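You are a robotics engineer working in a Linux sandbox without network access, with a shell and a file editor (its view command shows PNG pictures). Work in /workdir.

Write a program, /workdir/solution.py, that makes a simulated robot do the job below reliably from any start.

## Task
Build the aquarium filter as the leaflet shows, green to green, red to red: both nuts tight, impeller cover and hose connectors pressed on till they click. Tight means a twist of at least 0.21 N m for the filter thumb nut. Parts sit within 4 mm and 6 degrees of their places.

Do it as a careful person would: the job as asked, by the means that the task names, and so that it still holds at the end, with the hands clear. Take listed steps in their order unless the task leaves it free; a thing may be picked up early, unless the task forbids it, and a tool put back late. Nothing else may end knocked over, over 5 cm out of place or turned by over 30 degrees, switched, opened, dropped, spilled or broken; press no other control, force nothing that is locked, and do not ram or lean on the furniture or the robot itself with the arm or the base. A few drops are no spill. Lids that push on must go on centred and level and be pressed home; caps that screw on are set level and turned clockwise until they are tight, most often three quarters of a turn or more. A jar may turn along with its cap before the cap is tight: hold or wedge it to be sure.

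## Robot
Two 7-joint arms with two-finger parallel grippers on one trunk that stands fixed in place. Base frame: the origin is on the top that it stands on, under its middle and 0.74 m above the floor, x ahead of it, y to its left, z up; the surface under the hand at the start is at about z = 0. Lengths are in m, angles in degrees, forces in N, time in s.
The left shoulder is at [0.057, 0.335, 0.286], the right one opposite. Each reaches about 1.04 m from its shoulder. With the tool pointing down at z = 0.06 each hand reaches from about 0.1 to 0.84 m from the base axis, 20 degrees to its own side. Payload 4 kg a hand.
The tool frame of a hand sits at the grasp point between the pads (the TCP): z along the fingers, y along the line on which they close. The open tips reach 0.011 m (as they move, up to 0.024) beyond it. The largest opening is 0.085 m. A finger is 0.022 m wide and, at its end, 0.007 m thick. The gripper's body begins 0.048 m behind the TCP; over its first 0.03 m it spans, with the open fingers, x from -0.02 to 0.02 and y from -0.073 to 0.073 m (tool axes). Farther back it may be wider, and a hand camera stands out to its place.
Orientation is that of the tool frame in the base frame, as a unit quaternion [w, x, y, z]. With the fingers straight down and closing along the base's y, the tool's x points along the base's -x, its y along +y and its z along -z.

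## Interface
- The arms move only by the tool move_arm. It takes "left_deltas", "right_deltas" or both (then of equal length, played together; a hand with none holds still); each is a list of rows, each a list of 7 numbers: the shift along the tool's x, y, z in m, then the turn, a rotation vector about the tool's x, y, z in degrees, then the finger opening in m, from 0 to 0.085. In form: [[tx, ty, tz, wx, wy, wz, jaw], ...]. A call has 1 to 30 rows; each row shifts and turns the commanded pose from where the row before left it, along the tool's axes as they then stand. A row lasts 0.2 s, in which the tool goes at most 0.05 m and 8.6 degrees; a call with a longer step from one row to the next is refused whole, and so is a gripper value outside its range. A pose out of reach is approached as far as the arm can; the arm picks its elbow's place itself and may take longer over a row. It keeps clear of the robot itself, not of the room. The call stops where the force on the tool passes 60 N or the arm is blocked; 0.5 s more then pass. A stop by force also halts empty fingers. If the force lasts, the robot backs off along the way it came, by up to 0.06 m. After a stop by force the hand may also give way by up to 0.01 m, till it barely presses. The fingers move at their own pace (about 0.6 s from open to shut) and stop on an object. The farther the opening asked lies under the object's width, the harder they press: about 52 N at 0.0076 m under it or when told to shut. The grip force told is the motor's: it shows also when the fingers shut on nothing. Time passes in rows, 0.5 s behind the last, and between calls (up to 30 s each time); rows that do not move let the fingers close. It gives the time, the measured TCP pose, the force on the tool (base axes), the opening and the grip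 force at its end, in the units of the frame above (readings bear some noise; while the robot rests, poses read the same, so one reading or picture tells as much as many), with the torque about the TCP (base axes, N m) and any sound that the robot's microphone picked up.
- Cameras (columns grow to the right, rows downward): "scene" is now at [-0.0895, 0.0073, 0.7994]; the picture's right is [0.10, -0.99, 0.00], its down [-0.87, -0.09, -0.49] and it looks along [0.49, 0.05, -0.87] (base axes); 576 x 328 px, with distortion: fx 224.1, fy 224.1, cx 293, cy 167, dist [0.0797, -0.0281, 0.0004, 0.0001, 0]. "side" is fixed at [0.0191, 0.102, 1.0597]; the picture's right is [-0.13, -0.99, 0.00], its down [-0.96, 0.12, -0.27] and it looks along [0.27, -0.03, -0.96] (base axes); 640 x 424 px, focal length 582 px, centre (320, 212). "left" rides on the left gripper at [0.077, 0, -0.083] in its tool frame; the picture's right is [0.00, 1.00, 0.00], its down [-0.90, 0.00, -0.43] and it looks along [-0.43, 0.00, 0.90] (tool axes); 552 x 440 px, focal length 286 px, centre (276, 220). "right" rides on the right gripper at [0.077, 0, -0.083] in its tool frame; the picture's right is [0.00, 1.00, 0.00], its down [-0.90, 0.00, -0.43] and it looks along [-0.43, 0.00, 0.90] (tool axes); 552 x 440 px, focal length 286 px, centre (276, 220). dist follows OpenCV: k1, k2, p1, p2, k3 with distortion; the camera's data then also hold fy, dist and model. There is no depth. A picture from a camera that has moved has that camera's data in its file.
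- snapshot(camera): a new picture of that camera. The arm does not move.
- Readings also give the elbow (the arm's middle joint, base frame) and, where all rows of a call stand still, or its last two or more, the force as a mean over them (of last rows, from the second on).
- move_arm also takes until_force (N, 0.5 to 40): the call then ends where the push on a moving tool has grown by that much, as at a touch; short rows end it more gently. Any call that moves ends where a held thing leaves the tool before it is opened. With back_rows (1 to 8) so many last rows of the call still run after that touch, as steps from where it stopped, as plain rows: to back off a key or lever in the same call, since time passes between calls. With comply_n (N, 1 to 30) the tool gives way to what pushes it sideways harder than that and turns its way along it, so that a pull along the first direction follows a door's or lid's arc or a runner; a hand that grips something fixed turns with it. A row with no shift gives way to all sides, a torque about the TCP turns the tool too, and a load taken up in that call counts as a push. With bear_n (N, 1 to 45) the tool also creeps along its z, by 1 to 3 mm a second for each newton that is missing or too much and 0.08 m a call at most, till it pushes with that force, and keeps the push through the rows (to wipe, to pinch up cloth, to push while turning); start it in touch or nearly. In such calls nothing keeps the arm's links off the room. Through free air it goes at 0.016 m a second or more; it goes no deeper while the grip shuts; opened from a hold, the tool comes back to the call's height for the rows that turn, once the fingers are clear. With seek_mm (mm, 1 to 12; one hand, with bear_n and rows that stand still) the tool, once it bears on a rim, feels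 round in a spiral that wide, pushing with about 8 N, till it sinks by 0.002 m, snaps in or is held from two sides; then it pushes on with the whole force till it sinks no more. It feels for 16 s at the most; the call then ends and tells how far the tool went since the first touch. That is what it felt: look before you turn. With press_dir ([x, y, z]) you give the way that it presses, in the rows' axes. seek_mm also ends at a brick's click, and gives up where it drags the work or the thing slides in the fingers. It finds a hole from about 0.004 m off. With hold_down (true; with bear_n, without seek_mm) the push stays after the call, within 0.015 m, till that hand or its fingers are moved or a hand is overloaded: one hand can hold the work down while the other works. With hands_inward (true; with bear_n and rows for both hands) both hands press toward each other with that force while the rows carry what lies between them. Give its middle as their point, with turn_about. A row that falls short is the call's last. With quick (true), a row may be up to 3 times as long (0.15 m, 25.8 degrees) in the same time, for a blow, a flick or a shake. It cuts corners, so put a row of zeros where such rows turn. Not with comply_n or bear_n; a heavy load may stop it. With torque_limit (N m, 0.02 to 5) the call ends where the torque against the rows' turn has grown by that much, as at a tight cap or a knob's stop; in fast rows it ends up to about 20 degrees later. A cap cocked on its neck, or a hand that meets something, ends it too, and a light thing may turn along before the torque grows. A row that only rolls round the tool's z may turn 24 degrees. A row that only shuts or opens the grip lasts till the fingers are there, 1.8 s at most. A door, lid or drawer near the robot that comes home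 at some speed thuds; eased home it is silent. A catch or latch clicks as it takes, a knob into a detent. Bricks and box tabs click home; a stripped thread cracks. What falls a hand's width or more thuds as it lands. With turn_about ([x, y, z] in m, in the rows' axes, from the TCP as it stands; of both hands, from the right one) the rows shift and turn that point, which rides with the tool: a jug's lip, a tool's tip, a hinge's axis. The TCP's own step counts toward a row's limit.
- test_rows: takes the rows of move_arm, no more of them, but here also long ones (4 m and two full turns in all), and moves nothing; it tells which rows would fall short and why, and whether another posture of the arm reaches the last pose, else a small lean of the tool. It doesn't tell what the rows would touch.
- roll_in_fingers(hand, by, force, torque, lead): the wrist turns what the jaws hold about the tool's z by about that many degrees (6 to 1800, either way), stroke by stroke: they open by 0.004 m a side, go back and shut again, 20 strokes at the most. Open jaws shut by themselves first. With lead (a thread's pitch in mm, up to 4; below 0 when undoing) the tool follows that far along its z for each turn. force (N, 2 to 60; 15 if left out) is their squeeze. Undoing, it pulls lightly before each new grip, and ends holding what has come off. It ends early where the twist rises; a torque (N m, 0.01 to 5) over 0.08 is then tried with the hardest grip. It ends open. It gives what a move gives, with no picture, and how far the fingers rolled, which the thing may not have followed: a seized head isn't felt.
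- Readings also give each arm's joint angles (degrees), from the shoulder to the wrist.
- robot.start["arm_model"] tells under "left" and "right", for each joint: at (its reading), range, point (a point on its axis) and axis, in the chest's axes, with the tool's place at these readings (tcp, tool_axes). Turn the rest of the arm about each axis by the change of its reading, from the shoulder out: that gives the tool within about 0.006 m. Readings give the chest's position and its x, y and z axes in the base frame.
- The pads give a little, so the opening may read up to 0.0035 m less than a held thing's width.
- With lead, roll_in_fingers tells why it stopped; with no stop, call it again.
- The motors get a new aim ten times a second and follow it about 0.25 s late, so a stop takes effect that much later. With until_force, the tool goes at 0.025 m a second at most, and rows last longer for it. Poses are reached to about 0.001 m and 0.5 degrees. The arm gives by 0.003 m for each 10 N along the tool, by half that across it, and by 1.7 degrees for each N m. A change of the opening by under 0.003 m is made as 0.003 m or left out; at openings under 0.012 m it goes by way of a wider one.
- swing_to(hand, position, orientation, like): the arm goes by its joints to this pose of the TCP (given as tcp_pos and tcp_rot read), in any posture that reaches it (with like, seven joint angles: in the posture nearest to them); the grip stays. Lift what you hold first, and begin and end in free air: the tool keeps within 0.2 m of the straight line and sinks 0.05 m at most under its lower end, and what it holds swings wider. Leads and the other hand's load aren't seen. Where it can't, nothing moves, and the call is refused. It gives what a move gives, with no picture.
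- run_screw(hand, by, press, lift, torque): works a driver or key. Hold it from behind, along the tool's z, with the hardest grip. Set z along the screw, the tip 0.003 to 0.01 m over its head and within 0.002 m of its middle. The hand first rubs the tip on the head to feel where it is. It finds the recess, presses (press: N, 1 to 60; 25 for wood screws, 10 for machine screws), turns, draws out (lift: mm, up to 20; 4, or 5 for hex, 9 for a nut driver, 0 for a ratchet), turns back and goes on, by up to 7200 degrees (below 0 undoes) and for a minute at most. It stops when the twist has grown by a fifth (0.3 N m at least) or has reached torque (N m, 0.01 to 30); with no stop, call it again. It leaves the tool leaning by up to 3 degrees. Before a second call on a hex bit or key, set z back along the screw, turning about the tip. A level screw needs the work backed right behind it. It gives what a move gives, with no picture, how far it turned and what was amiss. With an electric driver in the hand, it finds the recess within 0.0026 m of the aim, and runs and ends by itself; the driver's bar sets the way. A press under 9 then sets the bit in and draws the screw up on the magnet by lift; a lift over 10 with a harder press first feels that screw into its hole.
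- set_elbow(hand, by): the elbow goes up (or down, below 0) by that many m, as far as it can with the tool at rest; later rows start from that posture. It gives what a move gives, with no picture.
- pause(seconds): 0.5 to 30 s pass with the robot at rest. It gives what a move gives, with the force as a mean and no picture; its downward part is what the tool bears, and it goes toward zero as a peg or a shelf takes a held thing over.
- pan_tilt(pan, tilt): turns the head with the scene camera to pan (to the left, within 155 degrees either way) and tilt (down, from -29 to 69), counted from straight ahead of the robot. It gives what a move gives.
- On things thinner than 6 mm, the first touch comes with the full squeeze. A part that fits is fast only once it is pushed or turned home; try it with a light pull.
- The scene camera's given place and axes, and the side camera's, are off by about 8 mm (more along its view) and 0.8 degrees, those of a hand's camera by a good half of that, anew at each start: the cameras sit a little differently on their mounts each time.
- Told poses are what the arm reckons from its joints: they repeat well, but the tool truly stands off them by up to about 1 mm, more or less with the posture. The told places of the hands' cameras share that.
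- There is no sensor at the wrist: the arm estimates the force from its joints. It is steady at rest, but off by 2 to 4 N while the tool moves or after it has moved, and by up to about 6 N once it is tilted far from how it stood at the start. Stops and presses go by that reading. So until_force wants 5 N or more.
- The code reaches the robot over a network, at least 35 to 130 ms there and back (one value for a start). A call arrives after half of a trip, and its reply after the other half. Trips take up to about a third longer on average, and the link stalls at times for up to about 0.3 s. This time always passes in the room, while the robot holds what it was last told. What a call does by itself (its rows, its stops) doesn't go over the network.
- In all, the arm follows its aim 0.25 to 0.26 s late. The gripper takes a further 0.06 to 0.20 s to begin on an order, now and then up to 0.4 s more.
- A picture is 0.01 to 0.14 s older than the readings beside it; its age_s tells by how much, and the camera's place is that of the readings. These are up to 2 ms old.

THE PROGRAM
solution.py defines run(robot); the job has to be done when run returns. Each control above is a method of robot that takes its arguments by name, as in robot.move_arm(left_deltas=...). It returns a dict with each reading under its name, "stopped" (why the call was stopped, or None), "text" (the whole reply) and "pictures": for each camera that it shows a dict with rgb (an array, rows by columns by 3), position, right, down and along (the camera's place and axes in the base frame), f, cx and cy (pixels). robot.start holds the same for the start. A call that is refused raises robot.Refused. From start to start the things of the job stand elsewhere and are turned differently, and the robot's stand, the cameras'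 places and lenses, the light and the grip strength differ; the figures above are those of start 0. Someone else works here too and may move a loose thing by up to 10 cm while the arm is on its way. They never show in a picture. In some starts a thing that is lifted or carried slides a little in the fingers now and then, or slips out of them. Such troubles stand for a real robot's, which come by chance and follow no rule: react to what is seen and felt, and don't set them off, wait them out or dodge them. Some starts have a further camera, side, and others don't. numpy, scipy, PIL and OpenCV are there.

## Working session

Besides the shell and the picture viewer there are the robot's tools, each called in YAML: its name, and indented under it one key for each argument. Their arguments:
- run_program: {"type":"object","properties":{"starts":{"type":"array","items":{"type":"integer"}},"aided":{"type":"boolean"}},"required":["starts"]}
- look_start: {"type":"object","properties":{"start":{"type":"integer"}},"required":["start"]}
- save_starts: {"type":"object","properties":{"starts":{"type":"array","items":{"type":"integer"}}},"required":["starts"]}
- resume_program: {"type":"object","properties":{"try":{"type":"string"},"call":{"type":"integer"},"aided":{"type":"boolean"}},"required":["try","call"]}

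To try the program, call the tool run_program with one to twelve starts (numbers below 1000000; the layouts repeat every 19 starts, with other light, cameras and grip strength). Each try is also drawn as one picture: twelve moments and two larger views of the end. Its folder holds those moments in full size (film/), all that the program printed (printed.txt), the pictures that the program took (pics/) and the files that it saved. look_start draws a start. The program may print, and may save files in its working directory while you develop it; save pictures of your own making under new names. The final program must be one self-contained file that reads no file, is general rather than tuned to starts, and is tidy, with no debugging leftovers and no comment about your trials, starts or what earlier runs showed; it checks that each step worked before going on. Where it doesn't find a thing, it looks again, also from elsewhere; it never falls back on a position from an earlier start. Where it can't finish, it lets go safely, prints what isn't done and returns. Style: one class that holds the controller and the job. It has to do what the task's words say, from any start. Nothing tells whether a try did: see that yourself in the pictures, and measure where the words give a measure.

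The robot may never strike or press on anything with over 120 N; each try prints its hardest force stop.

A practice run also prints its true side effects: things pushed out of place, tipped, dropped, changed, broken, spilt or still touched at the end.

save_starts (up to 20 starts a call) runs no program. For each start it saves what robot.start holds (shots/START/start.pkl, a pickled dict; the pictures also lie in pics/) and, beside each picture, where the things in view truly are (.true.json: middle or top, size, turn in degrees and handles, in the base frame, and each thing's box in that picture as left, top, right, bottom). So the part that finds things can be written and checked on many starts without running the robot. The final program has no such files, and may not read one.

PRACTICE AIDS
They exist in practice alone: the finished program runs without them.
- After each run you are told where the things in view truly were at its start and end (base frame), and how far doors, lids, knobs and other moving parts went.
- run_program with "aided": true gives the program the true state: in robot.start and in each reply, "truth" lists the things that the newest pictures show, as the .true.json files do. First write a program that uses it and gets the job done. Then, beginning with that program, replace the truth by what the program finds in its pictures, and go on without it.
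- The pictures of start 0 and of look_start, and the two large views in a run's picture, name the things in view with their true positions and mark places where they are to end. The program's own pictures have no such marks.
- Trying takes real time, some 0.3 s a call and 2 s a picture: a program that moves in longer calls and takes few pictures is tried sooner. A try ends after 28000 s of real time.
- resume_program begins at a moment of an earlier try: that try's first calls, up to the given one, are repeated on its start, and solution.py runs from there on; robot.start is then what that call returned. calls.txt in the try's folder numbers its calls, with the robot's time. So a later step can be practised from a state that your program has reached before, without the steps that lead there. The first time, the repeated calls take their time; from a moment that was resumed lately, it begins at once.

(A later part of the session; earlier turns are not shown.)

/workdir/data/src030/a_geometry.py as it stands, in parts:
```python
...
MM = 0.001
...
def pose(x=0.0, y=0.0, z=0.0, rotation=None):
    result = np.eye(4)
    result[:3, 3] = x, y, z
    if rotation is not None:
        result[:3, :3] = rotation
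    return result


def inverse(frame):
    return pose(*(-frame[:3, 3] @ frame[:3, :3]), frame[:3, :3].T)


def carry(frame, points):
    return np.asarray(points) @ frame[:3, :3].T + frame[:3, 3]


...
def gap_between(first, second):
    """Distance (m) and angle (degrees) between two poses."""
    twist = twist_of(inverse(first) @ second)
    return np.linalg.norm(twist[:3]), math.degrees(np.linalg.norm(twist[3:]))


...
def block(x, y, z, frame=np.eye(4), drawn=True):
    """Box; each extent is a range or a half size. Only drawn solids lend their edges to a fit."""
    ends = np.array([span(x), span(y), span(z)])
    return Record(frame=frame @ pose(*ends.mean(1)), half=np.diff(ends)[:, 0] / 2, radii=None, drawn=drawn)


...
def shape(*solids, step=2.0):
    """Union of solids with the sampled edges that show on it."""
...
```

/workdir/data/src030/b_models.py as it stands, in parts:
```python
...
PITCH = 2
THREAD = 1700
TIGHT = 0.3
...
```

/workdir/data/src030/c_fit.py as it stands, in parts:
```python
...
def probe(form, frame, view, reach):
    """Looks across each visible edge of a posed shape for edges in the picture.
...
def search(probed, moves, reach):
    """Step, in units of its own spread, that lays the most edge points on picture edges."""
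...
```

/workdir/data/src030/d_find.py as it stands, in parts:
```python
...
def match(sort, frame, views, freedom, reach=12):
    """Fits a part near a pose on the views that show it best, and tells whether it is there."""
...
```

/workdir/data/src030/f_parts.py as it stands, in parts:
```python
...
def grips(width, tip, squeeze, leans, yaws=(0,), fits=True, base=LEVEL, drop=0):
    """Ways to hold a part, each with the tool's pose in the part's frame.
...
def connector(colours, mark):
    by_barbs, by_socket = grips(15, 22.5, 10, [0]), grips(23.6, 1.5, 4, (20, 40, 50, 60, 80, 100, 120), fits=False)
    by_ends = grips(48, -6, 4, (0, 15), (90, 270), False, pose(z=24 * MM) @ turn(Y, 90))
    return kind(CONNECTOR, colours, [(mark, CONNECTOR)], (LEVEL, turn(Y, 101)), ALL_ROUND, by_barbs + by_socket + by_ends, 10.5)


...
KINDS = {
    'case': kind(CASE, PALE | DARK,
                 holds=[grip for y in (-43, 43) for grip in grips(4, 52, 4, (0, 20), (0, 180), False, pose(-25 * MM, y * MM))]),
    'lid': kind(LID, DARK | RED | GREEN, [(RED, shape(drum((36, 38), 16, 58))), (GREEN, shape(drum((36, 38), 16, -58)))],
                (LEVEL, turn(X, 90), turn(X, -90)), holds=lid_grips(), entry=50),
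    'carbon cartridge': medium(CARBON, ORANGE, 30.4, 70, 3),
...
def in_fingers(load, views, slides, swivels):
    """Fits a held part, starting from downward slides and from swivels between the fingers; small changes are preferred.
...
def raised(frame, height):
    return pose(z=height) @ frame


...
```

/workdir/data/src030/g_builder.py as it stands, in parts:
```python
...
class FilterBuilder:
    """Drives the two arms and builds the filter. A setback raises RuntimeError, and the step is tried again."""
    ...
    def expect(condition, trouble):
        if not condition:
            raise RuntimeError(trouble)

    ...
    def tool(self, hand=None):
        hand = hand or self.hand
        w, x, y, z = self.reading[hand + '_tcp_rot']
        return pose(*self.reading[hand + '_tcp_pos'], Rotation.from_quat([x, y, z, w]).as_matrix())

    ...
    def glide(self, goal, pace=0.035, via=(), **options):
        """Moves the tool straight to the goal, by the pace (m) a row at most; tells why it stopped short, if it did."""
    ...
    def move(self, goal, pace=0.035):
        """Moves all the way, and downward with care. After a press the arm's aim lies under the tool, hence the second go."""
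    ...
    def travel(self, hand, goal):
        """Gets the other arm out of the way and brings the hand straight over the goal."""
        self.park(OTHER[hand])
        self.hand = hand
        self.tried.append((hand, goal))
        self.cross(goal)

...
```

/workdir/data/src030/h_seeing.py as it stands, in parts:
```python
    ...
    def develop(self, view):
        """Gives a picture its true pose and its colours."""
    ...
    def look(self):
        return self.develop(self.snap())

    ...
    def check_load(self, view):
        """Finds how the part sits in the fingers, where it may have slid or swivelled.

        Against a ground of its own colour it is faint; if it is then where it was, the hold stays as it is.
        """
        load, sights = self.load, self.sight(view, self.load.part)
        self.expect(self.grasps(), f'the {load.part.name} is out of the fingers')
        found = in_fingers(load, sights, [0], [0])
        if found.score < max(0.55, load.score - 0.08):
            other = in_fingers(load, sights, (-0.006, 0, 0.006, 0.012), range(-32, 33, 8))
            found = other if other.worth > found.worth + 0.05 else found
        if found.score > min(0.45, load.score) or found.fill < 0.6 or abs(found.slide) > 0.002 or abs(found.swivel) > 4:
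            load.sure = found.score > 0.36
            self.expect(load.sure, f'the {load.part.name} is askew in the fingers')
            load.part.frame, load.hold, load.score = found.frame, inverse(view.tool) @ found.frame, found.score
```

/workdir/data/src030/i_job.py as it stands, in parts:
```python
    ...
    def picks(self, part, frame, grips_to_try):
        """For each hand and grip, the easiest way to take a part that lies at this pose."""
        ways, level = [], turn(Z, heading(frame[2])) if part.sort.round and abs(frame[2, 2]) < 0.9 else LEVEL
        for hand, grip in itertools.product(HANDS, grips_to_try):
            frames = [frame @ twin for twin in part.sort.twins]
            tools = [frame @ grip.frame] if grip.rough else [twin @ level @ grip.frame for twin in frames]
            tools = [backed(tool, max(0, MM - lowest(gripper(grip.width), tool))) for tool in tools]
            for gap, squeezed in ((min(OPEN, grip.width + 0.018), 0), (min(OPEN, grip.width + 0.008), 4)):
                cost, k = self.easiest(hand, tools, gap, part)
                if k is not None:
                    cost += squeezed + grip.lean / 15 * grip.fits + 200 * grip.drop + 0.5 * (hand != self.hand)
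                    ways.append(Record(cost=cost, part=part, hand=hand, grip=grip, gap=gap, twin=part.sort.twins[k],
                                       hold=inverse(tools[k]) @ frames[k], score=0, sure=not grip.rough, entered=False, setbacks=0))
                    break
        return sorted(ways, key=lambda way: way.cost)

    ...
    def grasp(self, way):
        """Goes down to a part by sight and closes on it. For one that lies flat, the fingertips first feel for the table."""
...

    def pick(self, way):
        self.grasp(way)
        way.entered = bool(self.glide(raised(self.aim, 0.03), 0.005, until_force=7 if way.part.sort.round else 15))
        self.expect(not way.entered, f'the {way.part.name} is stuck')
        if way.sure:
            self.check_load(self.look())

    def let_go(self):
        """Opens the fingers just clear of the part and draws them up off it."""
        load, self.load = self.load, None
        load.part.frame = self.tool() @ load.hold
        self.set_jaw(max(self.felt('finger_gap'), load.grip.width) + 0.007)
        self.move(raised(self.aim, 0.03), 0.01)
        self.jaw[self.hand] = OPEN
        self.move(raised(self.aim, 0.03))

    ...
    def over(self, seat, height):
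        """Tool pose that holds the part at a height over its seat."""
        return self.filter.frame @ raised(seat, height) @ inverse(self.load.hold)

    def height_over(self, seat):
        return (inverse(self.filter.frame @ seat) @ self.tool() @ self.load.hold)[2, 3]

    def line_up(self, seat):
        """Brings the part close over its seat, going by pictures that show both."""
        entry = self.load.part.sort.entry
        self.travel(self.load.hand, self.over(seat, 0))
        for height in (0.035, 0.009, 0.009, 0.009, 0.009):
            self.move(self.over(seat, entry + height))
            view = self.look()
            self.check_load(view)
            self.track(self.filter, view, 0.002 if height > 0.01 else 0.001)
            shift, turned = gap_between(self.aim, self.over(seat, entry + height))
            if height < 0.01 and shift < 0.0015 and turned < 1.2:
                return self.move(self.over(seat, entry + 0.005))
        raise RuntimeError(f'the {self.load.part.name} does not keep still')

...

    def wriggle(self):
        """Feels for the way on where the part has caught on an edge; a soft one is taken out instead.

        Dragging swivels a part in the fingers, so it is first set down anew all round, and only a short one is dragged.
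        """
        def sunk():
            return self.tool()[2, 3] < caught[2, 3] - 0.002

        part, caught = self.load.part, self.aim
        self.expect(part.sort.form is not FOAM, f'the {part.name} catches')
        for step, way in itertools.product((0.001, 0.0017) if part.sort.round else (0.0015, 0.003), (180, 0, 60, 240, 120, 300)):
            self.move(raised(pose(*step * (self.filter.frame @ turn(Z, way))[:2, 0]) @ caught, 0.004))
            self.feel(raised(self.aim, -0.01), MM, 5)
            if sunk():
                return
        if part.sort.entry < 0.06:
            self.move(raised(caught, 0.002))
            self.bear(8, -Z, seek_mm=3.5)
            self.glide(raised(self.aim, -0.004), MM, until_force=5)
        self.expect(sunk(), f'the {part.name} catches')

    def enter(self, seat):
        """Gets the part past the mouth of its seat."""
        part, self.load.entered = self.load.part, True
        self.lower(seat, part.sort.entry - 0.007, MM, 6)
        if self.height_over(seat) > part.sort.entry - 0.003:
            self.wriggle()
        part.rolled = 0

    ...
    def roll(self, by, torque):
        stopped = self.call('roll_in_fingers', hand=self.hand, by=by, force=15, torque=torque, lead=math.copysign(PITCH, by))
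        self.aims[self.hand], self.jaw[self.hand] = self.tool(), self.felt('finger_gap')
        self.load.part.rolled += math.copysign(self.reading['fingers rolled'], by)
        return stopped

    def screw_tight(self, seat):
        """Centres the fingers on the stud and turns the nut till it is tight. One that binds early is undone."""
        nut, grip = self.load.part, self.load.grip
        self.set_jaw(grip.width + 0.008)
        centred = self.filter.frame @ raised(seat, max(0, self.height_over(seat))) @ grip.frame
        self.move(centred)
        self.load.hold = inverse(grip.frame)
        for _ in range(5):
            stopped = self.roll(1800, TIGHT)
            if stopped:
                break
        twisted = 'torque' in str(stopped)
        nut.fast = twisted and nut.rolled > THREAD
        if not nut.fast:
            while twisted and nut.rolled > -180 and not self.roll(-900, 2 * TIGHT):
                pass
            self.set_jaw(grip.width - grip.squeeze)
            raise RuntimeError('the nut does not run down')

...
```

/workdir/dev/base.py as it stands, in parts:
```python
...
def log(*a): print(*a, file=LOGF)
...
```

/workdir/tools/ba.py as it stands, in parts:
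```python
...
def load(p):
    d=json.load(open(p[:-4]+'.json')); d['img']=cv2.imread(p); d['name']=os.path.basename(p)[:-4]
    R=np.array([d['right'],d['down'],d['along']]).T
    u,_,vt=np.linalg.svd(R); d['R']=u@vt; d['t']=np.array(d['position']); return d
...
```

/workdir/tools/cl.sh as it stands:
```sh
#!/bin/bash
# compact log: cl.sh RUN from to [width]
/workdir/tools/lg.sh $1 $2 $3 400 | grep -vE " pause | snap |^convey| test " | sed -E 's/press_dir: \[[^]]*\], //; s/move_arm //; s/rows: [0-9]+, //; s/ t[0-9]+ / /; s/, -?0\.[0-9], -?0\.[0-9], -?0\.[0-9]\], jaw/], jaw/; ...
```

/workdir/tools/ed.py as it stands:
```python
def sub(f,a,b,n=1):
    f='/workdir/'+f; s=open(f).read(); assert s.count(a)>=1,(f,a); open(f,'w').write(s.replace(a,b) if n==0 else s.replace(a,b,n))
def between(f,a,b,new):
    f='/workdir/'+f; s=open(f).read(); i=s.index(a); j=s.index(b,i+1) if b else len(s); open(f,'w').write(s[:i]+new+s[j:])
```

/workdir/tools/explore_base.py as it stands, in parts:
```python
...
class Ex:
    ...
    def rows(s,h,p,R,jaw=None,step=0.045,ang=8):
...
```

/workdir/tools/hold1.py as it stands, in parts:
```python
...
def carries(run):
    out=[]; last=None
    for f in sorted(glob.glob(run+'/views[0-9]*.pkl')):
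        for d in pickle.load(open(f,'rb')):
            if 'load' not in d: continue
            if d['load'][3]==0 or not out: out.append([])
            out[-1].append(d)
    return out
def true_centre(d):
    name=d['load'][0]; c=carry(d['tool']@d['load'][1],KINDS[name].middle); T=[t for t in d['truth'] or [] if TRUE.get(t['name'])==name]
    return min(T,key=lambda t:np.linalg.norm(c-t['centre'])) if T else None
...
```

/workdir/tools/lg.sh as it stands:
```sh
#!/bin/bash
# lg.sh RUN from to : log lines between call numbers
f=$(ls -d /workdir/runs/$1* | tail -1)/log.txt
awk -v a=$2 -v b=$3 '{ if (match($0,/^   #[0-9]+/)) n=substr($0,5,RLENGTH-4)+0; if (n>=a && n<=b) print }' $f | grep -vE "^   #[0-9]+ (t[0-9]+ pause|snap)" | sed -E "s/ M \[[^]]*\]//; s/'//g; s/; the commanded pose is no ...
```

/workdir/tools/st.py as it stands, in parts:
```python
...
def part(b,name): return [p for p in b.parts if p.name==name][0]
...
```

```bash
cd /workdir; cat tools/pr2.py | head -30; tools/cl.sh 030_start157 590 632 120 | grep -E "^(load|track|at|#60[0-3]|#62[89]|#630)"
```

```text
import re,sys,glob,numpy as np
# compact press table: lateral values as (radial, tangential) w.r.t. the arm base
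def show(run,which):
    L=open(glob.glob('/workdir/runs/%s*/log.txt'%run)[0]).read().split('\n')
    i=[k for k,l in enumerate(L) if l.startswith('===== '+which)][0]
    j=min([k for k,l in enumerate(L) if k>i and l.startswith(('=====','END'))])
    L=L[i:j]; b=[k for k,l in enumerate(L) if 'bear_n' in l]
    last=max(k for k,l in enumerate(L[:b[-1]]) if l.startswith('load'))
    if len(sys.argv)>3 and sys.argv[3]=='first': last=max(k for k,l in enumerate(L[:b[0]]) if l.startswith('load'))
    e=lambda l:np.array([float(x) for x in re.search(r'ERR (\S+) (\S+) (\S+)',l).groups()])
    rel=e(L[last+1])-e(L[last]); p0=None; print('##',run,which,end=' ')
    for l in L[last:]:
        m=re.search(r'#(\d+) t\d+ move_arm (\w) (\{.*\}) -> (\[.*?\]) F (\[.*?\]) M (\[.*?\]) gap (\S+) (\S+)',l)
        if l.startswith('SETBACK'): print(l); break
        if not m: continue
        a,p,F,M=[eval(m.group(k)) for k in (3,4,5,6)]; p=np.array(p)
        r=p[:2]-[60,330 if m.group(2)=='l' else -330]; d=np.linalg.norm(r); r/=d; R=np.array([r,[-r[1],r[0]]])
        if p0 is None: p0=p; print(m.group(2),'reach %.0f'%d,'true-believed',(R@rel[:2]).round(1),round(rel[2],1),'grip',m.group(8))
        print('  %s %-5s d %5.1f %5.1f %5.1f F %5.1f %5.1f %5.1f M %5.2f %5.2f g%s %s'%(m.group(1),'b%d'%a['bear_n']+'s'*('seek_mm' in a) if 'bear_n' in a else 'u%d'%a['until_force'] if 'until_force' in a else '',*R@(p-p0)[:2],(p-p0)[2],*R@F[:2],F[2],*R@M[:2],m.group(7),'SNAP' if 'heard' in l else 'STOP' if 'STOP' in l else ''))
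        if a['jaw']>20: break
for run in sys.argv[1].split(','): show(run,sys.argv[2])
load green connector score 0.78 fill 0.41 n 67 tries 1 change (-0.06 0.04 -0.52 | 0.11 0.16 -0.00) ERR 0.6 -1.3 1.0 tilt
load green connector score 0.79 fill 0.59 n 67 tries 1 change (-0.02 -0.01 -0.00 | -0.07 -0.03 0.00) ERR 0.6 -0.9 1.9 ti
track case score 0.78 fill 0.99 n 303 (1.34 -0.03 0.82 | -0.00 0.01 0.16) [194.7 -29.8 0.8 yaw -83.5 tilt 0.2] ERR -0.2 
load green connector score 0.73 fill 0.59 n 67 tries 1 change (-0.02 0.00 -0.04 | -0.01 -0.01 0.00) ERR -0.1 -1.5 1.4 ti
track case score 0.75 fill 0.99 n 251 (0.16 -0.22 0.77 | -0.00 0.01 0.02) [194.5 -30.0 0.8 yaw -83.5 tilt 0.2] ERR -0.4 
#602 l {[0.1 0.3 4.0] jaw: 5.0} -> [189.2 27.6 168.3] F [0.0 -1.2 1.7] gap 15.1 50N   
at (-0.14 -0.77 15.05 | 0.26 -0.07 -0.43)
#603 l {u6 [0.1 -0.0 11.5] jaw: 5.0} -> [189.1 27.3 160.9] F [0.8 0.2 1.2] gap 15.1 51N STOP 
at (-0.38 -0.64 7.65 | 0.11 -0.02 -0.02)
#628 l {[0.0 -1.7 1.6] jaw: 5.0} -> [188.1 26.6 164.8] F [-1.5 -2.3 4.6] gap 15.1 50N   
#629 l {b8 seek_mm: 3.5 [0.0 0.0 0.0] jaw: 5.0} -> [186.3 27.2 159.1] F [-0.8 -0.5 -1.3] gap 15.1 50N STOP the left tool
#630 l {u5 [0.0 0.1 4.0] jaw: 5.0} -> [186.2 27.2 159.1] F [-0.7 -0.7 0.1] gap 15.1 50N STOP 
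```

```bash
cd /workdir; tools/cl.sh 030_start154 308 420 140 | grep "^load"; tools/cl.sh 030_start154 326 345 130 | grep "^#" | head -8;  tools/cl.sh 030_start154 404 416 130 | grep "^#" | head; cd tools; python3 show.py 030_start154 3 0.8 315 320 323
```

```text
load black foam score 0.39 fill 0.94 n 113 tries 2 change (-0.06 -0.04 7.35 | -0.13 -1.13 -0.26) ERR -0.5 -2.4 17.0 tilt 1/0 BAD
load black foam score 0.52 fill 0.96 n 116 tries 2 change (-2.69 0.02 6.93 | 0.57 25.28 -0.35) ERR 3.6 6.6 9.0 tilt 25/26 BAD
load black foam score 0.58 fill 0.94 n 94 tries 2 change (-0.29 -0.01 7.36 | -0.25 35.11 0.12) ERR -3.9 -7.1 -15.0 tilt 35/35 BAD
load black foam score 0.47 fill 0.97 n 87 tries 2 change (-9.25 -0.02 -5.42 | -0.02 2.17 0.06) ERR 0.3 -0.4 -7.7 tilt 2/3 BAD
#404 r {[-74.2 -3.7 -79.1] jaw: 58.7} -> [16.0 -769.8 255.6] F [0.0 -1.6 -1.9] gap 60.5 6N  right hand out of reach approached as 
#413 r {[79.4 11.5 98.7 138.6 -13.3 115.9] jaw: 58.7} -> [257.0 -790.8 127.5] F [2.8 2.9 -0.7] gap 60.5 6N   
#414 r {[-2.6 0.0 -1.5] jaw: 58.7} -> [256.1 -790.5 130.7] F [2.2 3.6 0.9] gap 60.5 5N   
```

View /workdir/view/a.png

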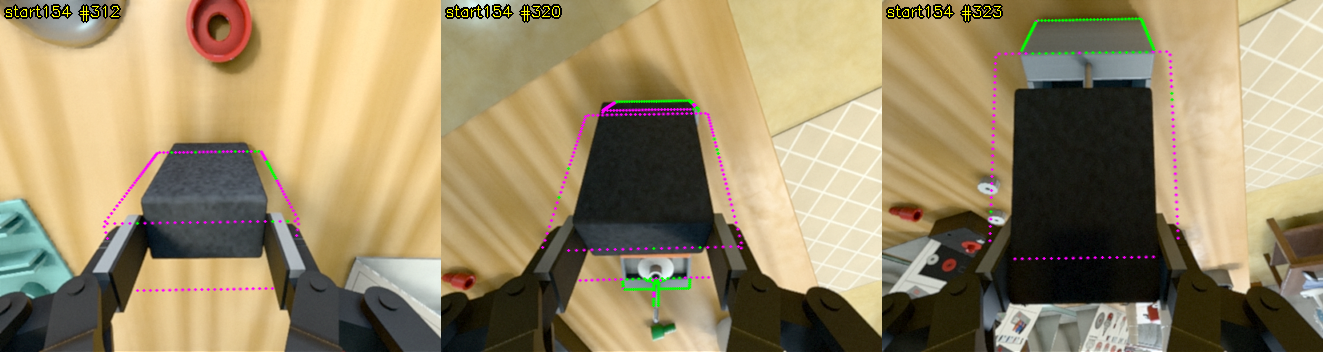

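```bash
cd /workdir; python3 - <<'E'
import re,glob,collections,numpy as np
S=collections.defaultdict(list)
for f in sorted(glob.glob('/workdir/runs/0*/log.txt')):
    if f.split('/')[-2][:3] not in('027','028','029','030'): continue
    n=0
    for l in open(f):
        m=re.match(r'\s+#(\d+)',l)
        if m: n=m[1]
        m=re.match(r'load (.*) score (\S+) fill (\S+) n (\d+) tries (\d+) change \((.*?)\) ERR (\S+) (\S+) (\S+)',l)
        if m:
            e=np.array([float(m[k]) for k in (7,8,9)]); c=[float(x) for x in m[6].replace('|','').split()]
            bad=np.abs(e).max()>3
            if not bad: S[m[1]].append(float(m[2]))
            if bad or abs(c[2])>4 or abs(c[4])>6: print(f.split('/')[-2].replace('start',''),n,m[1][:7],m[2],m[3],'dz %.1f sw %.0f'%(c[2],c[4]),e)
for k,v in S.items(): print(k,len(v),np.quantile(v,[0,.03,.1,.5]).round(2))
E
cat tools/hold3.py
```

```text
027_119 271 black f 0.60 0.97 dz 4.5 sw -1 [-0.1  1.  -0.8]
027_119 424 red con 0.55 0.81 dz -0.7 sw 9 [-1.  -0.3  1.7]
027_121 557 red con 0.44 0.92 dz 0.2 sw -1 [-3.2  0.5 -2.9]
027_121 560 red con 0.41 0.91 dz 0.7 sw -0 [-3.5 -0.5 -4.4]
027_121 580 red con 0.52 0.90 dz 0.9 sw -2 [-0.4 -3.6 -5. ]
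027_121 583 red con 0.49 0.92 dz 0.1 sw 1 [-0.3 -3.  -4.9]
027_121 605 red con 0.54 0.64 dz -0.1 sw 1 [-3.  -2.2 -4.3]
027_122 370 black f 0.74 0.99 dz 5.0 sw 1 [ 0.8 -0.1 -2.2]
028_134 688 blue fo 0.56 0.99 dz 7.9 sw -2 [ 0.1 -0.9 -3.6]
028_134 720 blue fo 0.66 0.98 dz 5.2 sw 0 [ 0.1  1.  -0.5]
028_134 848 black f 0.73 0.99 dz -0.9 sw -21 [0.9 0.3 1.3]
028_134 858 black f 0.77 0.99 dz -1.0 sw 3 [ 1.2 -0.   3.5]
028_134 866 black f 0.72 0.98 dz -2.2 sw -9 [-2.5  2.6  1.8]
028_136 338 blue fo 0.48 0.93 dz -3.5 sw 1 [-1.  -0.8  3.2]
028_136 363 blue fo 0.53 0.97 dz 5.8 sw -1 [ 0.9  0.5 -1.2]
028_136 431 grid 0.50 0.93 dz 7.1 sw 7 [ -4.5   4.  -31.6]
028_136 443 grid 0.55 0.93 dz 0.9 sw -0 [  6.4  -3.3 -33.7]
028_136 1063 blue fo 0.56 0.93 dz 3.2 sw 3 [-0.9  6.3  1.1]
028_136 1068 blue fo 0.64 0.91 dz 4.5 sw 0 [-0.3  0.8  1. ]
028_136 1118 black f 0.81 0.99 dz 5.7 sw 1 [ 0.  -0.4 -1.4]
028_136 1151 black f 0.40 0.96 dz 0.7 sw 0 [ 3.4  5.3 -0.6]
028_136 1157 black f 0.61 0.92 dz 7.8 sw -7 [-1.   1.  -0.5]
028_136 1592 red con 0.48 0.67 dz -6.7 sw 9 [ 1.6 -0.8  7.3]
028_136 1595 red con 0.32 0.83 dz 6.8 sw -2 [ 2.1 -0.5 -0.6]
029_142 176 impelle 0.57 0.83 dz 2.2 sw 0 [-1.   3.2 11.9]
029_142 196 impelle 0.59 0.71 dz -1.1 sw -1 [-10.7  -6.    0.8]
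030_153 231 blue fo 0.65 0.95 dz 4.8 sw -1 [-0.4 -0.2 -1.8]
030_154 312 black f 0.39 0.94 dz 7.3 sw -1 [-0.5 -2.4 17. ]
030_154 320 black f 0.52 0.96 dz 6.9 sw 25 [3.6 6.6 9. ]
030_154 323 black f 0.58 0.94 dz 7.4 sw 35 [ -3.9  -7.1 -15. ]
030_154 416 black f 0.47 0.97 dz -5.4 sw 2 [ 0.3 -0.4 -7.7]
030_155 265 black f 0.75 0.94 dz 4.9 sw 1 [-0.1 -1.2 -1.4]
030_160 357 black f 0.58 0.97 dz -1.6 sw -4 [-0.4 -0.2  4.1]
030_160 362 black f 0.57 0.99 dz 9.1 sw -1 [-0.7  1.5 -5.1]
030_160 383 black f 0.84 0.99 dz 2.1 sw -6 [ 0.4 -0.1  2.3]
030_160 418 black f 0.79 0.99 dz 5.2 sw 0 [-0.4 -0.8 -1.6]
030_163 364 blue fo 0.52 0.85 dz 2.4 sw 1 [-0.8 -0.5 22.4]
030_163 369 blue fo 0.53 0.93 dz 11.8 sw 30 [ 0.5 -5.4  7.9]
030_163 372 blue fo 0.84 0.93 dz 8.8 sw -1 [ 0.1 -1.3  0. ]
030_164 271 black f 0.45 0.89 dz 0.2 sw 0 [-1.1  2.2 25.1]
030_164 276 black f 0.46 0.98 dz 4.5 sw -1 [ 1.3  1.1 14.8]
030_164 279 black f 0.52 0.98 dz 9.0 sw 1 [1.3 0.6 9.5]
030_164 282 black f 0.72 0.99 dz 12.0 sw 1 [ 0.9  0.4 -2.1]
030_165 351 carbon  0.77 0.64 dz 6.8 sw -0 [-0.4  1.  -1.5]
030_165 382 blue fo 0.40 0.95 dz 2.4 sw 2 [ 0.8  0.9 -3.8]
030_165 408 black f 0.36 0.99 dz 4.2 sw -1 [ 0.3  0.2 -2.1]
030_165 416 black f 0.37 0.99 dz -12.6 sw -2 [ 0.3  1.  12.8]
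030_165 447 lid 0.70 0.81 dz 5.7 sw -0 [ 0.2 -0.2  0.4]
030_168 239 blue fo 0.72 0.97 dz 4.1 sw -0 [-0.9 -0.8 -4.4]
030_168 244 blue fo 0.76 0.97 dz 0.3 sw 0 [ 0.8 -1.1 -4.9]
030_168 247 blue fo 0.78 0.97 dz 0.0 sw 0 [ 0.7 -1.4 -4.6]
030_168 271 black f 0.64 0.99 dz 5.3 sw -0 [-2.4 -0.5 -4.5]
030_169 207 carbon  0.81 0.59 dz 5.1 sw -1 [-1.6 -0.  -2.2]
030_169 237 blue fo 0.69 0.97 dz 6.6 sw -1 [-0.5  1.8 -3.3]
030_169 268 black f 0.72 0.99 dz 5.3 sw -0 [-1.2  1.7 -3.1]
030_169 273 black f 0.72 0.99 dz 2.3 sw -0 [-2.1  0.8 -5.5]
030_169 276 black f 0.69 0.99 dz 0.7 sw -0 [-1.7  0.8 -6.7]
impeller 92 [0.5  0.58 0.61 0.76]
cover 111 [0.56 0.59 0.63 0.71]
grid 131 [0.71 0.78 0.81 0.87]
carbon cartridge 63 [0.56 0.63 0.65 0.77]
blue foam 57 [0.39 0.46 0.52 0.67]
black foam 65 [0.36 0.47 0.55 0.63]
lid 56 [0.55 0.57 0.59 0.66]
nut 122 [0.44 0.49 0.53 0.58]
red connector 126 [0.28 0.34 0.44 0.64]
green connector 108 [0.4  0.51 0.56 0.68]
# all in-hand views: fit near the hold of the first check vs wide search; prints the evidence
from hold1 import *
out=[]
for run in sorted(sum([glob.glob('/workdir/runs/%s*'%a) for a in sys.argv[2:]],[])):
    st=pickle.load(open(run+'/state.pkl','rb')); b=FilterBuilder(Record(start=st['start'])); b.cameras=st['cameras']; b.grasps=lambda:True
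    for C in carries(run):
        name,hold,grip,_=C[0]['load']; part=Record(name=name,sort=KINDS[name],frame=None,lost=False); L=b.load=Record(part=part,hold=hold,grip=grip,score=0,hand=C[0]['hand'])
        for i,d in enumerate(C):
            t=true_centre(d)
            if 'held' not in d or not t: continue
            v=Record(**d); v.image=cv2.imdecode(v.image,1).astype(np.float32); b.parts=[part]+[Record(name=n,sort=KINDS[n],frame=f,lost=False) for n,f in v.others]; b.develop(v)
            s=b.sight(v,part); E=lambda f:(carry(f,part.sort.middle)-t['centre'])@v.tool[:3,:3]/MM
            a=in_fingers(L,s,[0],[0]); w=in_fingers(L,s,(-0.006,0,0.006,0.012),range(-32,33,8)) if a.score<max(0.55,L.score-0.08) else a
            out.append(dict(run=run[-12:],n=v.n,i=i,name=name,fits=grip.fits,lean=grip.lean,prev=L.score,e0=E(v.tool@L.hold),tilt=t['tilt'],
               **{k+x:y for k,f in (('a',a),('w',w)) for x,y in dict(e=E(f.frame),s=f.score,f=f.fill,w=f.worth,sl=f.slide/MM,sw=f.swivel).items()}))
            if i==0 or np.linalg.norm(E(w.frame))<np.linalg.norm(out[-1]['e0'])-1.5: L.hold,L.score=inverse(v.tool)@w.frame,w.score
pickle.dump(out,open(sys.argv[1],'wb'))
```

```bash
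cd /workdir; for r in "154 308 311" "163 360 363" "164 267 270" "165 404 407" "169 264 267" "152 262 272"; do set -- $r; tools/lg.sh 030_start$1 $2 $3 300 | grep "^ *#" | grep -v "snap\|test" | sed -E 's/ M \[[^]]*\]//; s/move_arm //; s/^ +//' | cut -c1-170 | tail -5; echo; done; cat tools/hold1.py | head -30
```

```text
#308 t572 r {until_force: 8, rows: 6, sum: [0.0, 0.0, 22.0, 0.0, 0.0, 0.0], jaw: 85.0} -> [328.7, -81.1, 78.9] F [0.7, 0.9, 0.6] gap 85.3 0N   
#309 t574 r {rows: 1, sum: [0.0, 0.0, 0.0, 0.0, 0.0, 0.0], jaw: 58.7} -> [329.3, -80.5, 81.5] F [0.4, -0.3, 4.0] gap 60.8 6N   
#310 t576 r {until_force: 15, rows: 6, sum: [-0.0, 0.0, -30.0, 0.0, 0.0, 0.0], jaw: 58.7} -> [328.9, -80.6, 109.1] F [0.3, -0.1, -1.3] gap 60.5 6N   

#360 t779 r {until_force: 8, rows: 6, sum: [-0.0, -0.0, 22.0, 0.0, 0.0, 0.0], jaw: 85.0} -> [321.4, 191.4, 79.4] F [-0.3, -1.8, -0.5] gap 85.1 0N   
#361 t782 r {rows: 1, sum: [0.0, 0.0, 0.0, 0.0, 0.0, 0.0], jaw: 58.7} -> [321.8, 192.3, 81.2] F [-0.5, -2.1, 0.9] gap 54.4 29N   
#362 t785 r {until_force: 15, rows: 6, sum: [0.0, 0.0, -30.0, 0.0, 0.0, 0.0], jaw: 58.7} -> [321.8, 192.1, 109.8] F [-0.5, -3.0, 0.6] gap 59.2 6N   

#267 t514 l {rows: 1, sum: [0.0, 0.0, 0.0, 0.0, 0.0, 0.0], jaw: 58.7} -> [473.4, 322.7, 81.4] F [0.0, 0.7, 2.6] gap 56.1 32N   
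#268 t516 l {until_force: 15, rows: 6, sum: [-0.0, 0.0, -30.0, 0.0, 0.0, 0.0], jaw: 58.7} -> [472.8, 323.1, 108.2] F [-0.3, 0.2, -1.7] gap 60.9 12N STOP stopped in row 6 
#269 t516 l {until_force: 15, rows: 1, sum: [0.1, -0.0, -1.1, -0.1, 0.2, 0.3], jaw: 58.7} -> [472.9, 322.9, 109.5] F [-0.5, -0.1, -1.2] gap 60.0 6N   

#404 t873 l {until_force: 8, rows: 6, sum: [-0.0, 0.0, 22.0, 0.0, 0.0, 0.0], jaw: 85.0} -> [405.7, -5.6, 79.3] F [-2.4, -1.0, -0.5] gap 85.2 0N   
#405 t875 l {rows: 1, sum: [0.0, 0.0, 0.0, 0.0, 0.0, 0.0], jaw: 58.7} -> [406.7, -6.4, 82.1] F [-1.3, -0.9, 1.9] gap 60.4 6N   
#406 t876 l {until_force: 15, rows: 6, sum: [0.1, -0.1, -30.0, 0.0, 0.0, 0.0], jaw: 58.7} -> [406.2, -5.5, 109.6] F [-2.4, -0.3, -1.0] gap 60.4 5N   

#264 t509 l {until_force: 8, rows: 6, sum: [0.0, 0.0, 22.0, 0.0, 0.0, 0.0], jaw: 85.0} -> [440.6, 215.4, 79.1] F [-0.6, -0.8, 1.3] gap 84.6 0N   
#265 t510 l {rows: 1, sum: [0.0, 0.0, 0.0, 0.0, 0.0, 0.0], jaw: 58.7} -> [441.6, 215.3, 81.9] F [-1.4, -0.3, 4.5] gap 60.5 6N   
#266 t512 l {until_force: 15, rows: 6, sum: [-0.1, -0.1, -30.0, 0.0, 0.0, 0.0], jaw: 58.7} -> [441.0, 215.2, 109.4] F [-2.2, -0.6, -1.9] gap 60.5 5N   

#264 t518 l {until_force: 8, rows: 6, sum: [-0.0, 0.0, 22.0, 0.0, 0.0, 0.0], jaw: 85.0} -> [449.8, 264.3, 79.0] F [2.0, 0.1, -0.9] gap 85.2 0N   
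#265 t519 l {rows: 1, sum: [0.0, 0.0, 0.0, 0.0, 0.0, 0.0], jaw: 58.7} -> [450.8, 264.4, 82.0] F [-0.1, 0.7, 5.0] gap 60.8 6N   
#266 t521 l {until_force: 15, rows: 6, sum: [0.1, -0.1, -30.0, 0.0, 0.0, 0.0], jaw: 58.7} -> [449.6, 264.4, 109.4] F [0.1, 0.5, -0.4] gap 60.8 4N   
#270 t526 l {rows: 13, sum: [72.0, 166.4, -112.9, 0.5, 0.1, 27.8], jaw: 58.7} -> [308.0, 147.7, 221.5] F [1.0, -0.6, -0.2] gap 60.8 5N   
#271 t527 l {until_force: 12, rows: 1, sum: [-0.2, 0.3, 8.7, 0.0, 0.0, 0.0], jaw: 58.7} -> [308.5, 148.9, 212.3] F [1.0, -0.8, 1.8] gap 60.8 5N   

# true pose of held parts in the tool frame over successive checks; caches the load views
from lib import *
import show
_src=open('/workdir/dev/base.py').read(); exec(_src[_src.index('def fmt('):_src.index('class Spy')])
def carries(run):
    out=[]; last=None
    for f in sorted(glob.glob(run+'/views[0-9]*.pkl')):
        for d in pickle.load(open(f,'rb')):
            if 'load' not in d: continue
            if d['load'][3]==0 or not out: out.append([])
            out[-1].append(d)
    return out
def true_centre(d):
    name=d['load'][0]; c=carry(d['tool']@d['load'][1],KINDS[name].middle); T=[t for t in d['truth'] or [] if TRUE.get(t['name'])==name]
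    return min(T,key=lambda t:np.linalg.norm(c-t['centre'])) if T else None
if __name__=='__main__':
  first={}
  for run in sorted(glob.glob('/workdir/runs/01[78]*')+glob.glob('/workdir/runs/02[12]*')):
    for C in carries(run):
        name,hold=C[0]['load'][:2]; nominal=carry(hold,KINDS[name].middle); rows=[]
        for d in C:
            t=true_centre(d)
            if t and 'held' in d: rows.append((d['n'],(carry(inverse(d['tool']),t['centre'])-nominal)/MM,t['tilt'],(carry(inverse(d['tool'])@d['held'],KINDS[name].middle)-nominal)/MM))
        if not rows: continue
        first.setdefault((name,C[0]['load'][2].fits),[]).append(np.r_[rows[0][1],rows[-1][3]-rows[-1][1]])
        if max(np.abs(r[1]).max() for r in rows)>3.2: print(run[-8:],name,'lean',C[0]['load'][2].lean,' '.join('#%d(%.1f %.1f %.1f|%d)'%(r[0],*r[1],r[2]) for r in rows))
  for k,v in sorted(first.items()):
    v=np.array(v); print(k,len(v),'true-nominal',np.median(v,0)[:3].round(1),(1.48*np.median(abs(v-np.median(v,0)),0))[:3].round(1),' fit-true',np.median(v,0)[3:].round(1),(1.48*np.median(abs(v-np.median(v,0)),0))[3:].round(1))
```

```bash
cd /workdir; cat > tools/foam.py <<'E'
import re,glob,sys
for f in sorted(glob.glob('/workdir/runs/0*/log.txt')):
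    run=f.split('/')[-2]
    if run[:3] not in sys.argv[1:]: continue
    s='';on=False
    for l in open(f):
        if l.startswith('pick'): on='foam' in l and 'fits' in l; st=0; s+=(' | '+l.split()[1][:3]+l.split('lean ')[1].split()[0].strip('0')) if on else ''
        if l.startswith(('SETBACK','DROP')) and on: s+=' X'; on=False
        if not on: continue
        if "'jaw': 58.7" in l and st==0: st=1; s+=' '+'/'.join(re.search(r'gap (\S+) (\d+)N',l).groups())
        m=re.match(r'load .* change \(\S+ \S+ (\S+) .*ERR \S+ \S+ (\S+)',l)
        if m: tot=float(m[1])+(tot if st==2 else 0); st=2; s+=' %.0f'%(tot+float(m[2]))
    print(run.replace('start',''),s)
E
python3 tools/foam.py 021 022 026 027 030
```

```text
021_103  | blu 61.2/6 4 4 3 | bla15 61.2/7 3 3 3
021_106 
021_108  | blu 59.2/6 2 1 2 | bla 59.5/6 2 2 2
021_95  | blu 59.2/6 3 2 2 | bla 59.2/5 1 1 2
021_97  | blu 59.7/7 2 3 3 | bla 60.1/7 1 5 4
021_99  | blu15 59.2/7 3 3 3 | bla 60.1/6 -1 -0 -1
022_100 
022_101  | blu 59.7/5 -1 -0 -1 | bla 58.9/6 2 2 2
022_102  | blu 61.2/6 3 2 2 | bla 61.2/6 2 2 1
022_104  | blu 53.5/19 X | blu 59.2/9 4 4 4 | bla 57.5/25 2 2 2
022_118  | blu 60.8/8 3 2 3 | bla 60.8/8 2 2 2
022_125  | blu 60.0/7 3 3 4 | bla 59.5/7 2 2 2
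022_127  | blu 59.6/8 2 1 2 | bla 60.8/7 2 1 1
022_96 
026_105  | blu 60.8/6 3 2 2 | bla 60.8/6 2 2 3
026_107  | blu 67.2/24 2 3 2 | bla 59.1/6 2 3 3
026_109  | blu 60.8/6 2 2 3 | bla 60.8/7 3 3 3
026_110  | blu 59.3/7 3 4 3 | bla 59.3/7 2 2 2
026_111  | blu 60.8/5 -0 -0 -1 | bla 54.7/26 -1 -0 -1
026_112  | blu 59.6/9 3 3 3 | bla 60.5/9 3 2 3
026_113  | blu 59.8/7 1 2 2 | bla 58.8/7 2 1 2
026_117  | blu 61.2/6 X | bla15 61.2/7 X
027_119  | blu15 60.5/8 2 2 2 | bla 60.5/8 4 4 4 3 4 4
027_120  | blu 58.4/9 2 3 2 | bla 58.8/10 3 3 3
027_121  | blu 59.2/7 3 3 3 | bla 60.0/6 1 0 0
027_122  | blu 59.8/6 X | blu 60.5/6 3 7 6 | bla15 60.9/7 X | bla15 60.5/5 2 6 6
027_123 
027_128  | blu 59.6/7 2 3 3 | bla 60.8/6 3 3 3
030_152  | blu 60.8/6 2 2 2 | bla 60.8/6 3 2 2
030_153  | blu 60.0/9 3 3 3 | bla15 54.8/28 0 0 -0
030_154  | blu15 60.5/7 3 2 2 | bla 60.8/6 24 23 7 X | bla 60.5/6 2 2 2
030_155  | blu 59.1/8 2 3 2 | bla15 59.7/7 3 3 3
030_156  | blu 60.5/8 1 1 1 | bla 64.8/0 X
030_157  | blu15 59.5/8 3 2 3 | bla 65.3/32 0 0 -0 -0
030_160  | blu 51.9/12 -1 -2 -1 | bla15 60.8/7 1 X | bla 59.7/6 3 7 7
030_163  | blu 54.4/29 25 22 23 23 | bla 59.9/5 -1 -1 -1 -3 -2
030_164  | blu 59.7/7 3 3 2 | bla 56.1/32 25 20 23 24 23
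030_165  | blu 60.8/5 2 2 5 | bla 60.4/6 2 2 1
030_168  | blu 57.3/26 -0 -1 -0 | bla 58.9/14 1 1 1
030_169  | blu 60.5/7 3 5 5 | bla 60.5/6 2 2 1
```

```bash
cd /workdir/tools; cat > e.py <<'E'
from ed import *
sub('src/f_parts.py','grips(15, 22.5, 10, [0])','grips(15, 23.8, 10, [0])')
sub('src/i_job.py','''        centred = self.filter.frame @ raised(seat, max(0, self.height_over(seat))) @ grip.frame
        self.move(centred)
        self.load.hold = inverse(grip.frame)
        for _ in range(5):
            stopped = self.roll(1800, TIGHT)
            if stopped:
                break
''','''        height, stopped = max(0, self.height_over(seat)), None
        self.load.hold = inverse(grip.frame)
        for _ in range(6):
            self.move(self.over(seat, height * np.clip(1 - nut.rolled / THREAD, 0, 1) + MM))
            if stopped:
                break
            stopped = self.roll(1800, TIGHT)
''')
sub('src/i_job.py','"""Centres the fingers on the stud and turns','"""Keeps the fingers centred on the stud and turns')
sub('src/i_job.py','nut.fast = twisted and nut.rolled > THREAD','nut.fast = twisted and nut.rolled > 0.8 * THREAD')
sub('src/b_models.py','THREAD = 1700','THREAD = 2150')
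sub('src/i_job.py','def wriggle(self):','def wriggle(self, depth=0.002):')
sub('src/i_job.py','return self.tool()[2, 3] < caught[2, 3] - 0.002','return self.tool()[2, 3] < caught[2, 3] - depth')
sub('src/i_job.py','''        if self.height_over(seat) > part.sort.entry - 0.003:
            self.wriggle()
''','''        short = self.height_over(seat) - (part.sort.entry - 0.003)
        if short > 0:
            self.wriggle(min(0.002, short + MM))
''')
sub('src/h_seeing.py','other = in_fingers(load, sights, (-0.006, 0, 0.006, 0.012), range(-32, 33, 8))',
 'slides = np.arange(-0.006, 0.013 if load.part.sort.round else 0.025, 0.006)\n            other = in_fingers(load, sights, slides, range(-32, 33, 8))')
sub('src/h_seeing.py','''inverse(view.tool) @ found.frame, found.score''','''inverse(view.tool) @ found.frame, found.score
            load.slid += found.slide''')
sub('src/i_job.py','score=0, sure=not grip.rough, entered=False, setbacks=0))','score=0, slid=0, sure=not grip.rough,\n                                       entered=False, setbacks=0))')
between('src/i_job.py','    def pick(self, way):','    def let_go','''    def pick(self, way):
        """Takes a part and lifts it. One that slides far in the fingers meanwhile is put back."""
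        self.grasp(way)
        way.entered = bool(self.glide(raised(self.aim, 0.03), 0.005, until_force=7 if way.part.sort.round else 15))
        self.expect(not way.entered, f'the {way.part.name} does not come up')
        if way.sure:
            self.check_load(self.look())
        if way.slid > 0.013:
            self.glide(raised(self.aim, way.slid - 0.03), MM, until_force=6)
            self.let_go()
            raise RuntimeError(f'the {way.part.name} slides in the fingers')

''')
sub('src/i_job.py','''        self.travel(self.load.hand, self.over(seat, 0))
        for height in (0.035, 0.009, 0.009, 0.009, 0.009):
''','''        self.travel(self.load.hand, planned)
        for height in (0.035, 0.009, 0.009, 0.009, 0.009):
            if gap_between(planned, self.over(seat, 0))[1] > 35:
                break
''')
sub('src/i_job.py','''        entry = self.load.part.sort.entry
''','''        entry, planned = self.load.part.sort.entry, self.over(seat, 0)
''')
E
python3 e.py
cat > hold4.py <<'E'
# replays check_load on logged carries of the big parts: old vs new error
from hold1 import *
for run in sorted(sum([glob.glob('/workdir/runs/%s*'%a) for a in sys.argv[1:]],[])):
    st=pickle.load(open(run+'/state.pkl','rb')); b=FilterBuilder(Record(start=st['start'])); b.cameras=st['cameras']; b.grasps=lambda:True
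    for C in carries(run):
        name,hold,grip,_=C[0]['load']; part=Record(name=name,sort=KINDS[name],frame=None,lost=False); L=b.load=Record(part=part,hold=hold,grip=grip,score=0,slid=0,hand=C[0]['hand']); rows=[]
        if 'foam' not in name: continue
        for i,d in enumerate(C):
            t=true_centre(d)
            if 'held' not in d or not t: continue
            v=Record(**d); v.image=cv2.imdecode(v.image,1).astype(np.float32); b.parts=[part]+[Record(name=n,sort=KINDS[n],frame=f,lost=False) for n,f in v.others]; b.develop(v)
            E=lambda f:(carry(f,part.sort.middle)-t['centre'])@v.tool[:3,:3]/MM
            try: b.check_load(v); x=''
            except RuntimeError: x='!'
            rows.append((v.n,E(d['held']),E(part.frame),L.score,x))
        if rows and max(np.abs(np.r_[r[1],r[2]]).max()+9*bool(r[4]) for r in rows)>3.5: print(run[-3:],name[:4],' '.join('#%d %.0f>(%.1f %.0f)s%.2f%s'%(r[0],r[1][2],r[2][0],r[2][2],*r[3:]) for r in rows),flush=True)
E
export OMP_NUM_THREADS=1; python3 hold4.py 030_start15 > /tmp/a.txt & python3 hold4.py 030_start16; wait; cat /tmp/a.txt
```

```text
160 blac #357 -4>(-0.3 -4)s0.58 #362 5>(-2.1 5)s0.57
163 blue #364 -22>(-0.5 2)s0.81 #369 -8>(1.4 4)s0.54 #372 1>(-1.3 1)s0.55 #375 1>(-0.6 1)s0.53
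164 blac #271 -25>(-2.2 3)s0.86 #276 -15>(-1.2 2)s0.67 #279 -9>(-1.0 2)s0.73 #282 2>(-1.0 2)s0.69 #285 3>(-1.0 3)s0.75
165 blue #377 2>(-1.2 2)s0.39 #382 4>(-0.5 1)s0.42 #385 -1>(-0.2 2)s0.44
165 blac #408 2>(-0.3 2)s0.49 #413 -1>(-0.3 0)s0.39 #416 -13>(0.2 -1)s0.41
168 blue #239 4>(-1.2 4)s0.72 #244 5>(-1.3 5)s0.76 #247 5>(-1.5 5)s0.78
168 blac #271 4>(-2.4 4)s0.64 #276 1>(-1.4 1)s0.63 #279 2>(-1.6 2)s0.57
169 blac #268 3>(-2.0 3)s0.72 #273 5>(-2.2 5)s0.72 #276 7>(-1.9 7)s0.69
154 blac #312 -17>(-2.0 2)s0.72 #320 -9>(0.3 8)s0.43 #323 10>(0.6 34)s0.43! #416 4>(1.7 34)s0.43!
```

```bash
cd /workdir/tools; cat > hold5.py <<'E'
# foam model sizes at the true pose
from hold1 import *
R=[]
for run in sorted(sum([glob.glob('/workdir/runs/%s*'%a) for a in sys.argv[1:]],[])):
    st=pickle.load(open(run+'/state.pkl','rb')); b=FilterBuilder(Record(start=st['start'])); b.cameras=st['cameras']
    for C in carries(run):
        name,hold,grip,_=C[0]['load']
        if 'foam' not in name: continue
        for d in C[:1]:
            t=true_centre(d)
            if 'held' not in d or not t or t['tilt']>1: continue
            v=Record(**d); v.image=cv2.imdecode(v.image,1).astype(np.float32); b.develop(v)
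            f=v.tool@hold; f=pose(*t['centre'],f[:3,:3])
            def sc(h):
                p=probe(shape(block(*h),step=3),f,v,3); return (p.weight*np.exp(-.5*(p.offset/1.0)**2)).max(1)@p.share/p.share.sum()
            h=[18.9,30,44.5]
            for _ in range(2):
                for k,rng in ((1,np.arange(25,38,.4)),(0,np.arange(16,21.5,.3)),(2,np.arange(42,47,.5))):
                    h[k]=max(rng,key=lambda x:sc(h[:k]+[x]+h[k+1:]))
            R.append([*h,v.gap/2/MM,sc(h)]); print(run[-3:],name[:4],np.round(R[-1],1),end=' ')
print(np.median(R,0))
E
export OMP_NUM_THREADS=1; python3 hold5.py 030
```

```text
152 blue [18.7 29.8 45.  30.4  0.8] 152 blac [17.8 29.8 46.  30.4  0.7] 153 blue [18.7 29.4 45.5 29.8  0.7] 153 blac [19.  29.  45.  29.8  0.8] 154 blue [18.7 29.8 44.5 30.   0.6] 154 blac [18.4 29.  44.5 30.2  0.7] 154 blac [18.4 29.  44.5 30.   0.7] 155 blue [18.4 29.4 45.5 29.6  0.9] 155 blac [18.7 29.  46.  29.8  0.8] 156 blue [17.8 30.6 45.5 30.2  0.5] 156 blac [18.4 30.2 43.5 30.2  0.6] 157 blue [19.  29.4 44.5 29.7  0.9] 157 blac [18.4 29.8 46.5 30.   0.8] 160 blue [18.1 29.  44.5 29.6  0.7] 160 blac [19.6 29.  44.5 30.   0.6] 160 blac [18.4 29.4 44.5 29.8  0.6] 163 blue [18.7 29.4 44.5 29.6  0.8] 163 blac [19.  29.4 45.  30.   0.8] 164 blue [19.  29.  44.5 29.8  0.6] 164 blac [18.1 29.  45.5 30.   0.8] 165 blue [19.3 29.4 44.5 30.2  0.7] 165 blac [18.7 29.8 45.  30.2  0.8] 168 blue [19.  29.4 44.5 30.   0.6] 168 blac [18.4 28.6 44.5 29.8  0.7] 169 blue [17.8 29.8 44.5 30.   0.6] 169 blac [18.1 29.8 43.  30.2  0.7] [18.55       29.4        44.5        30.025       0.69445736]
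```

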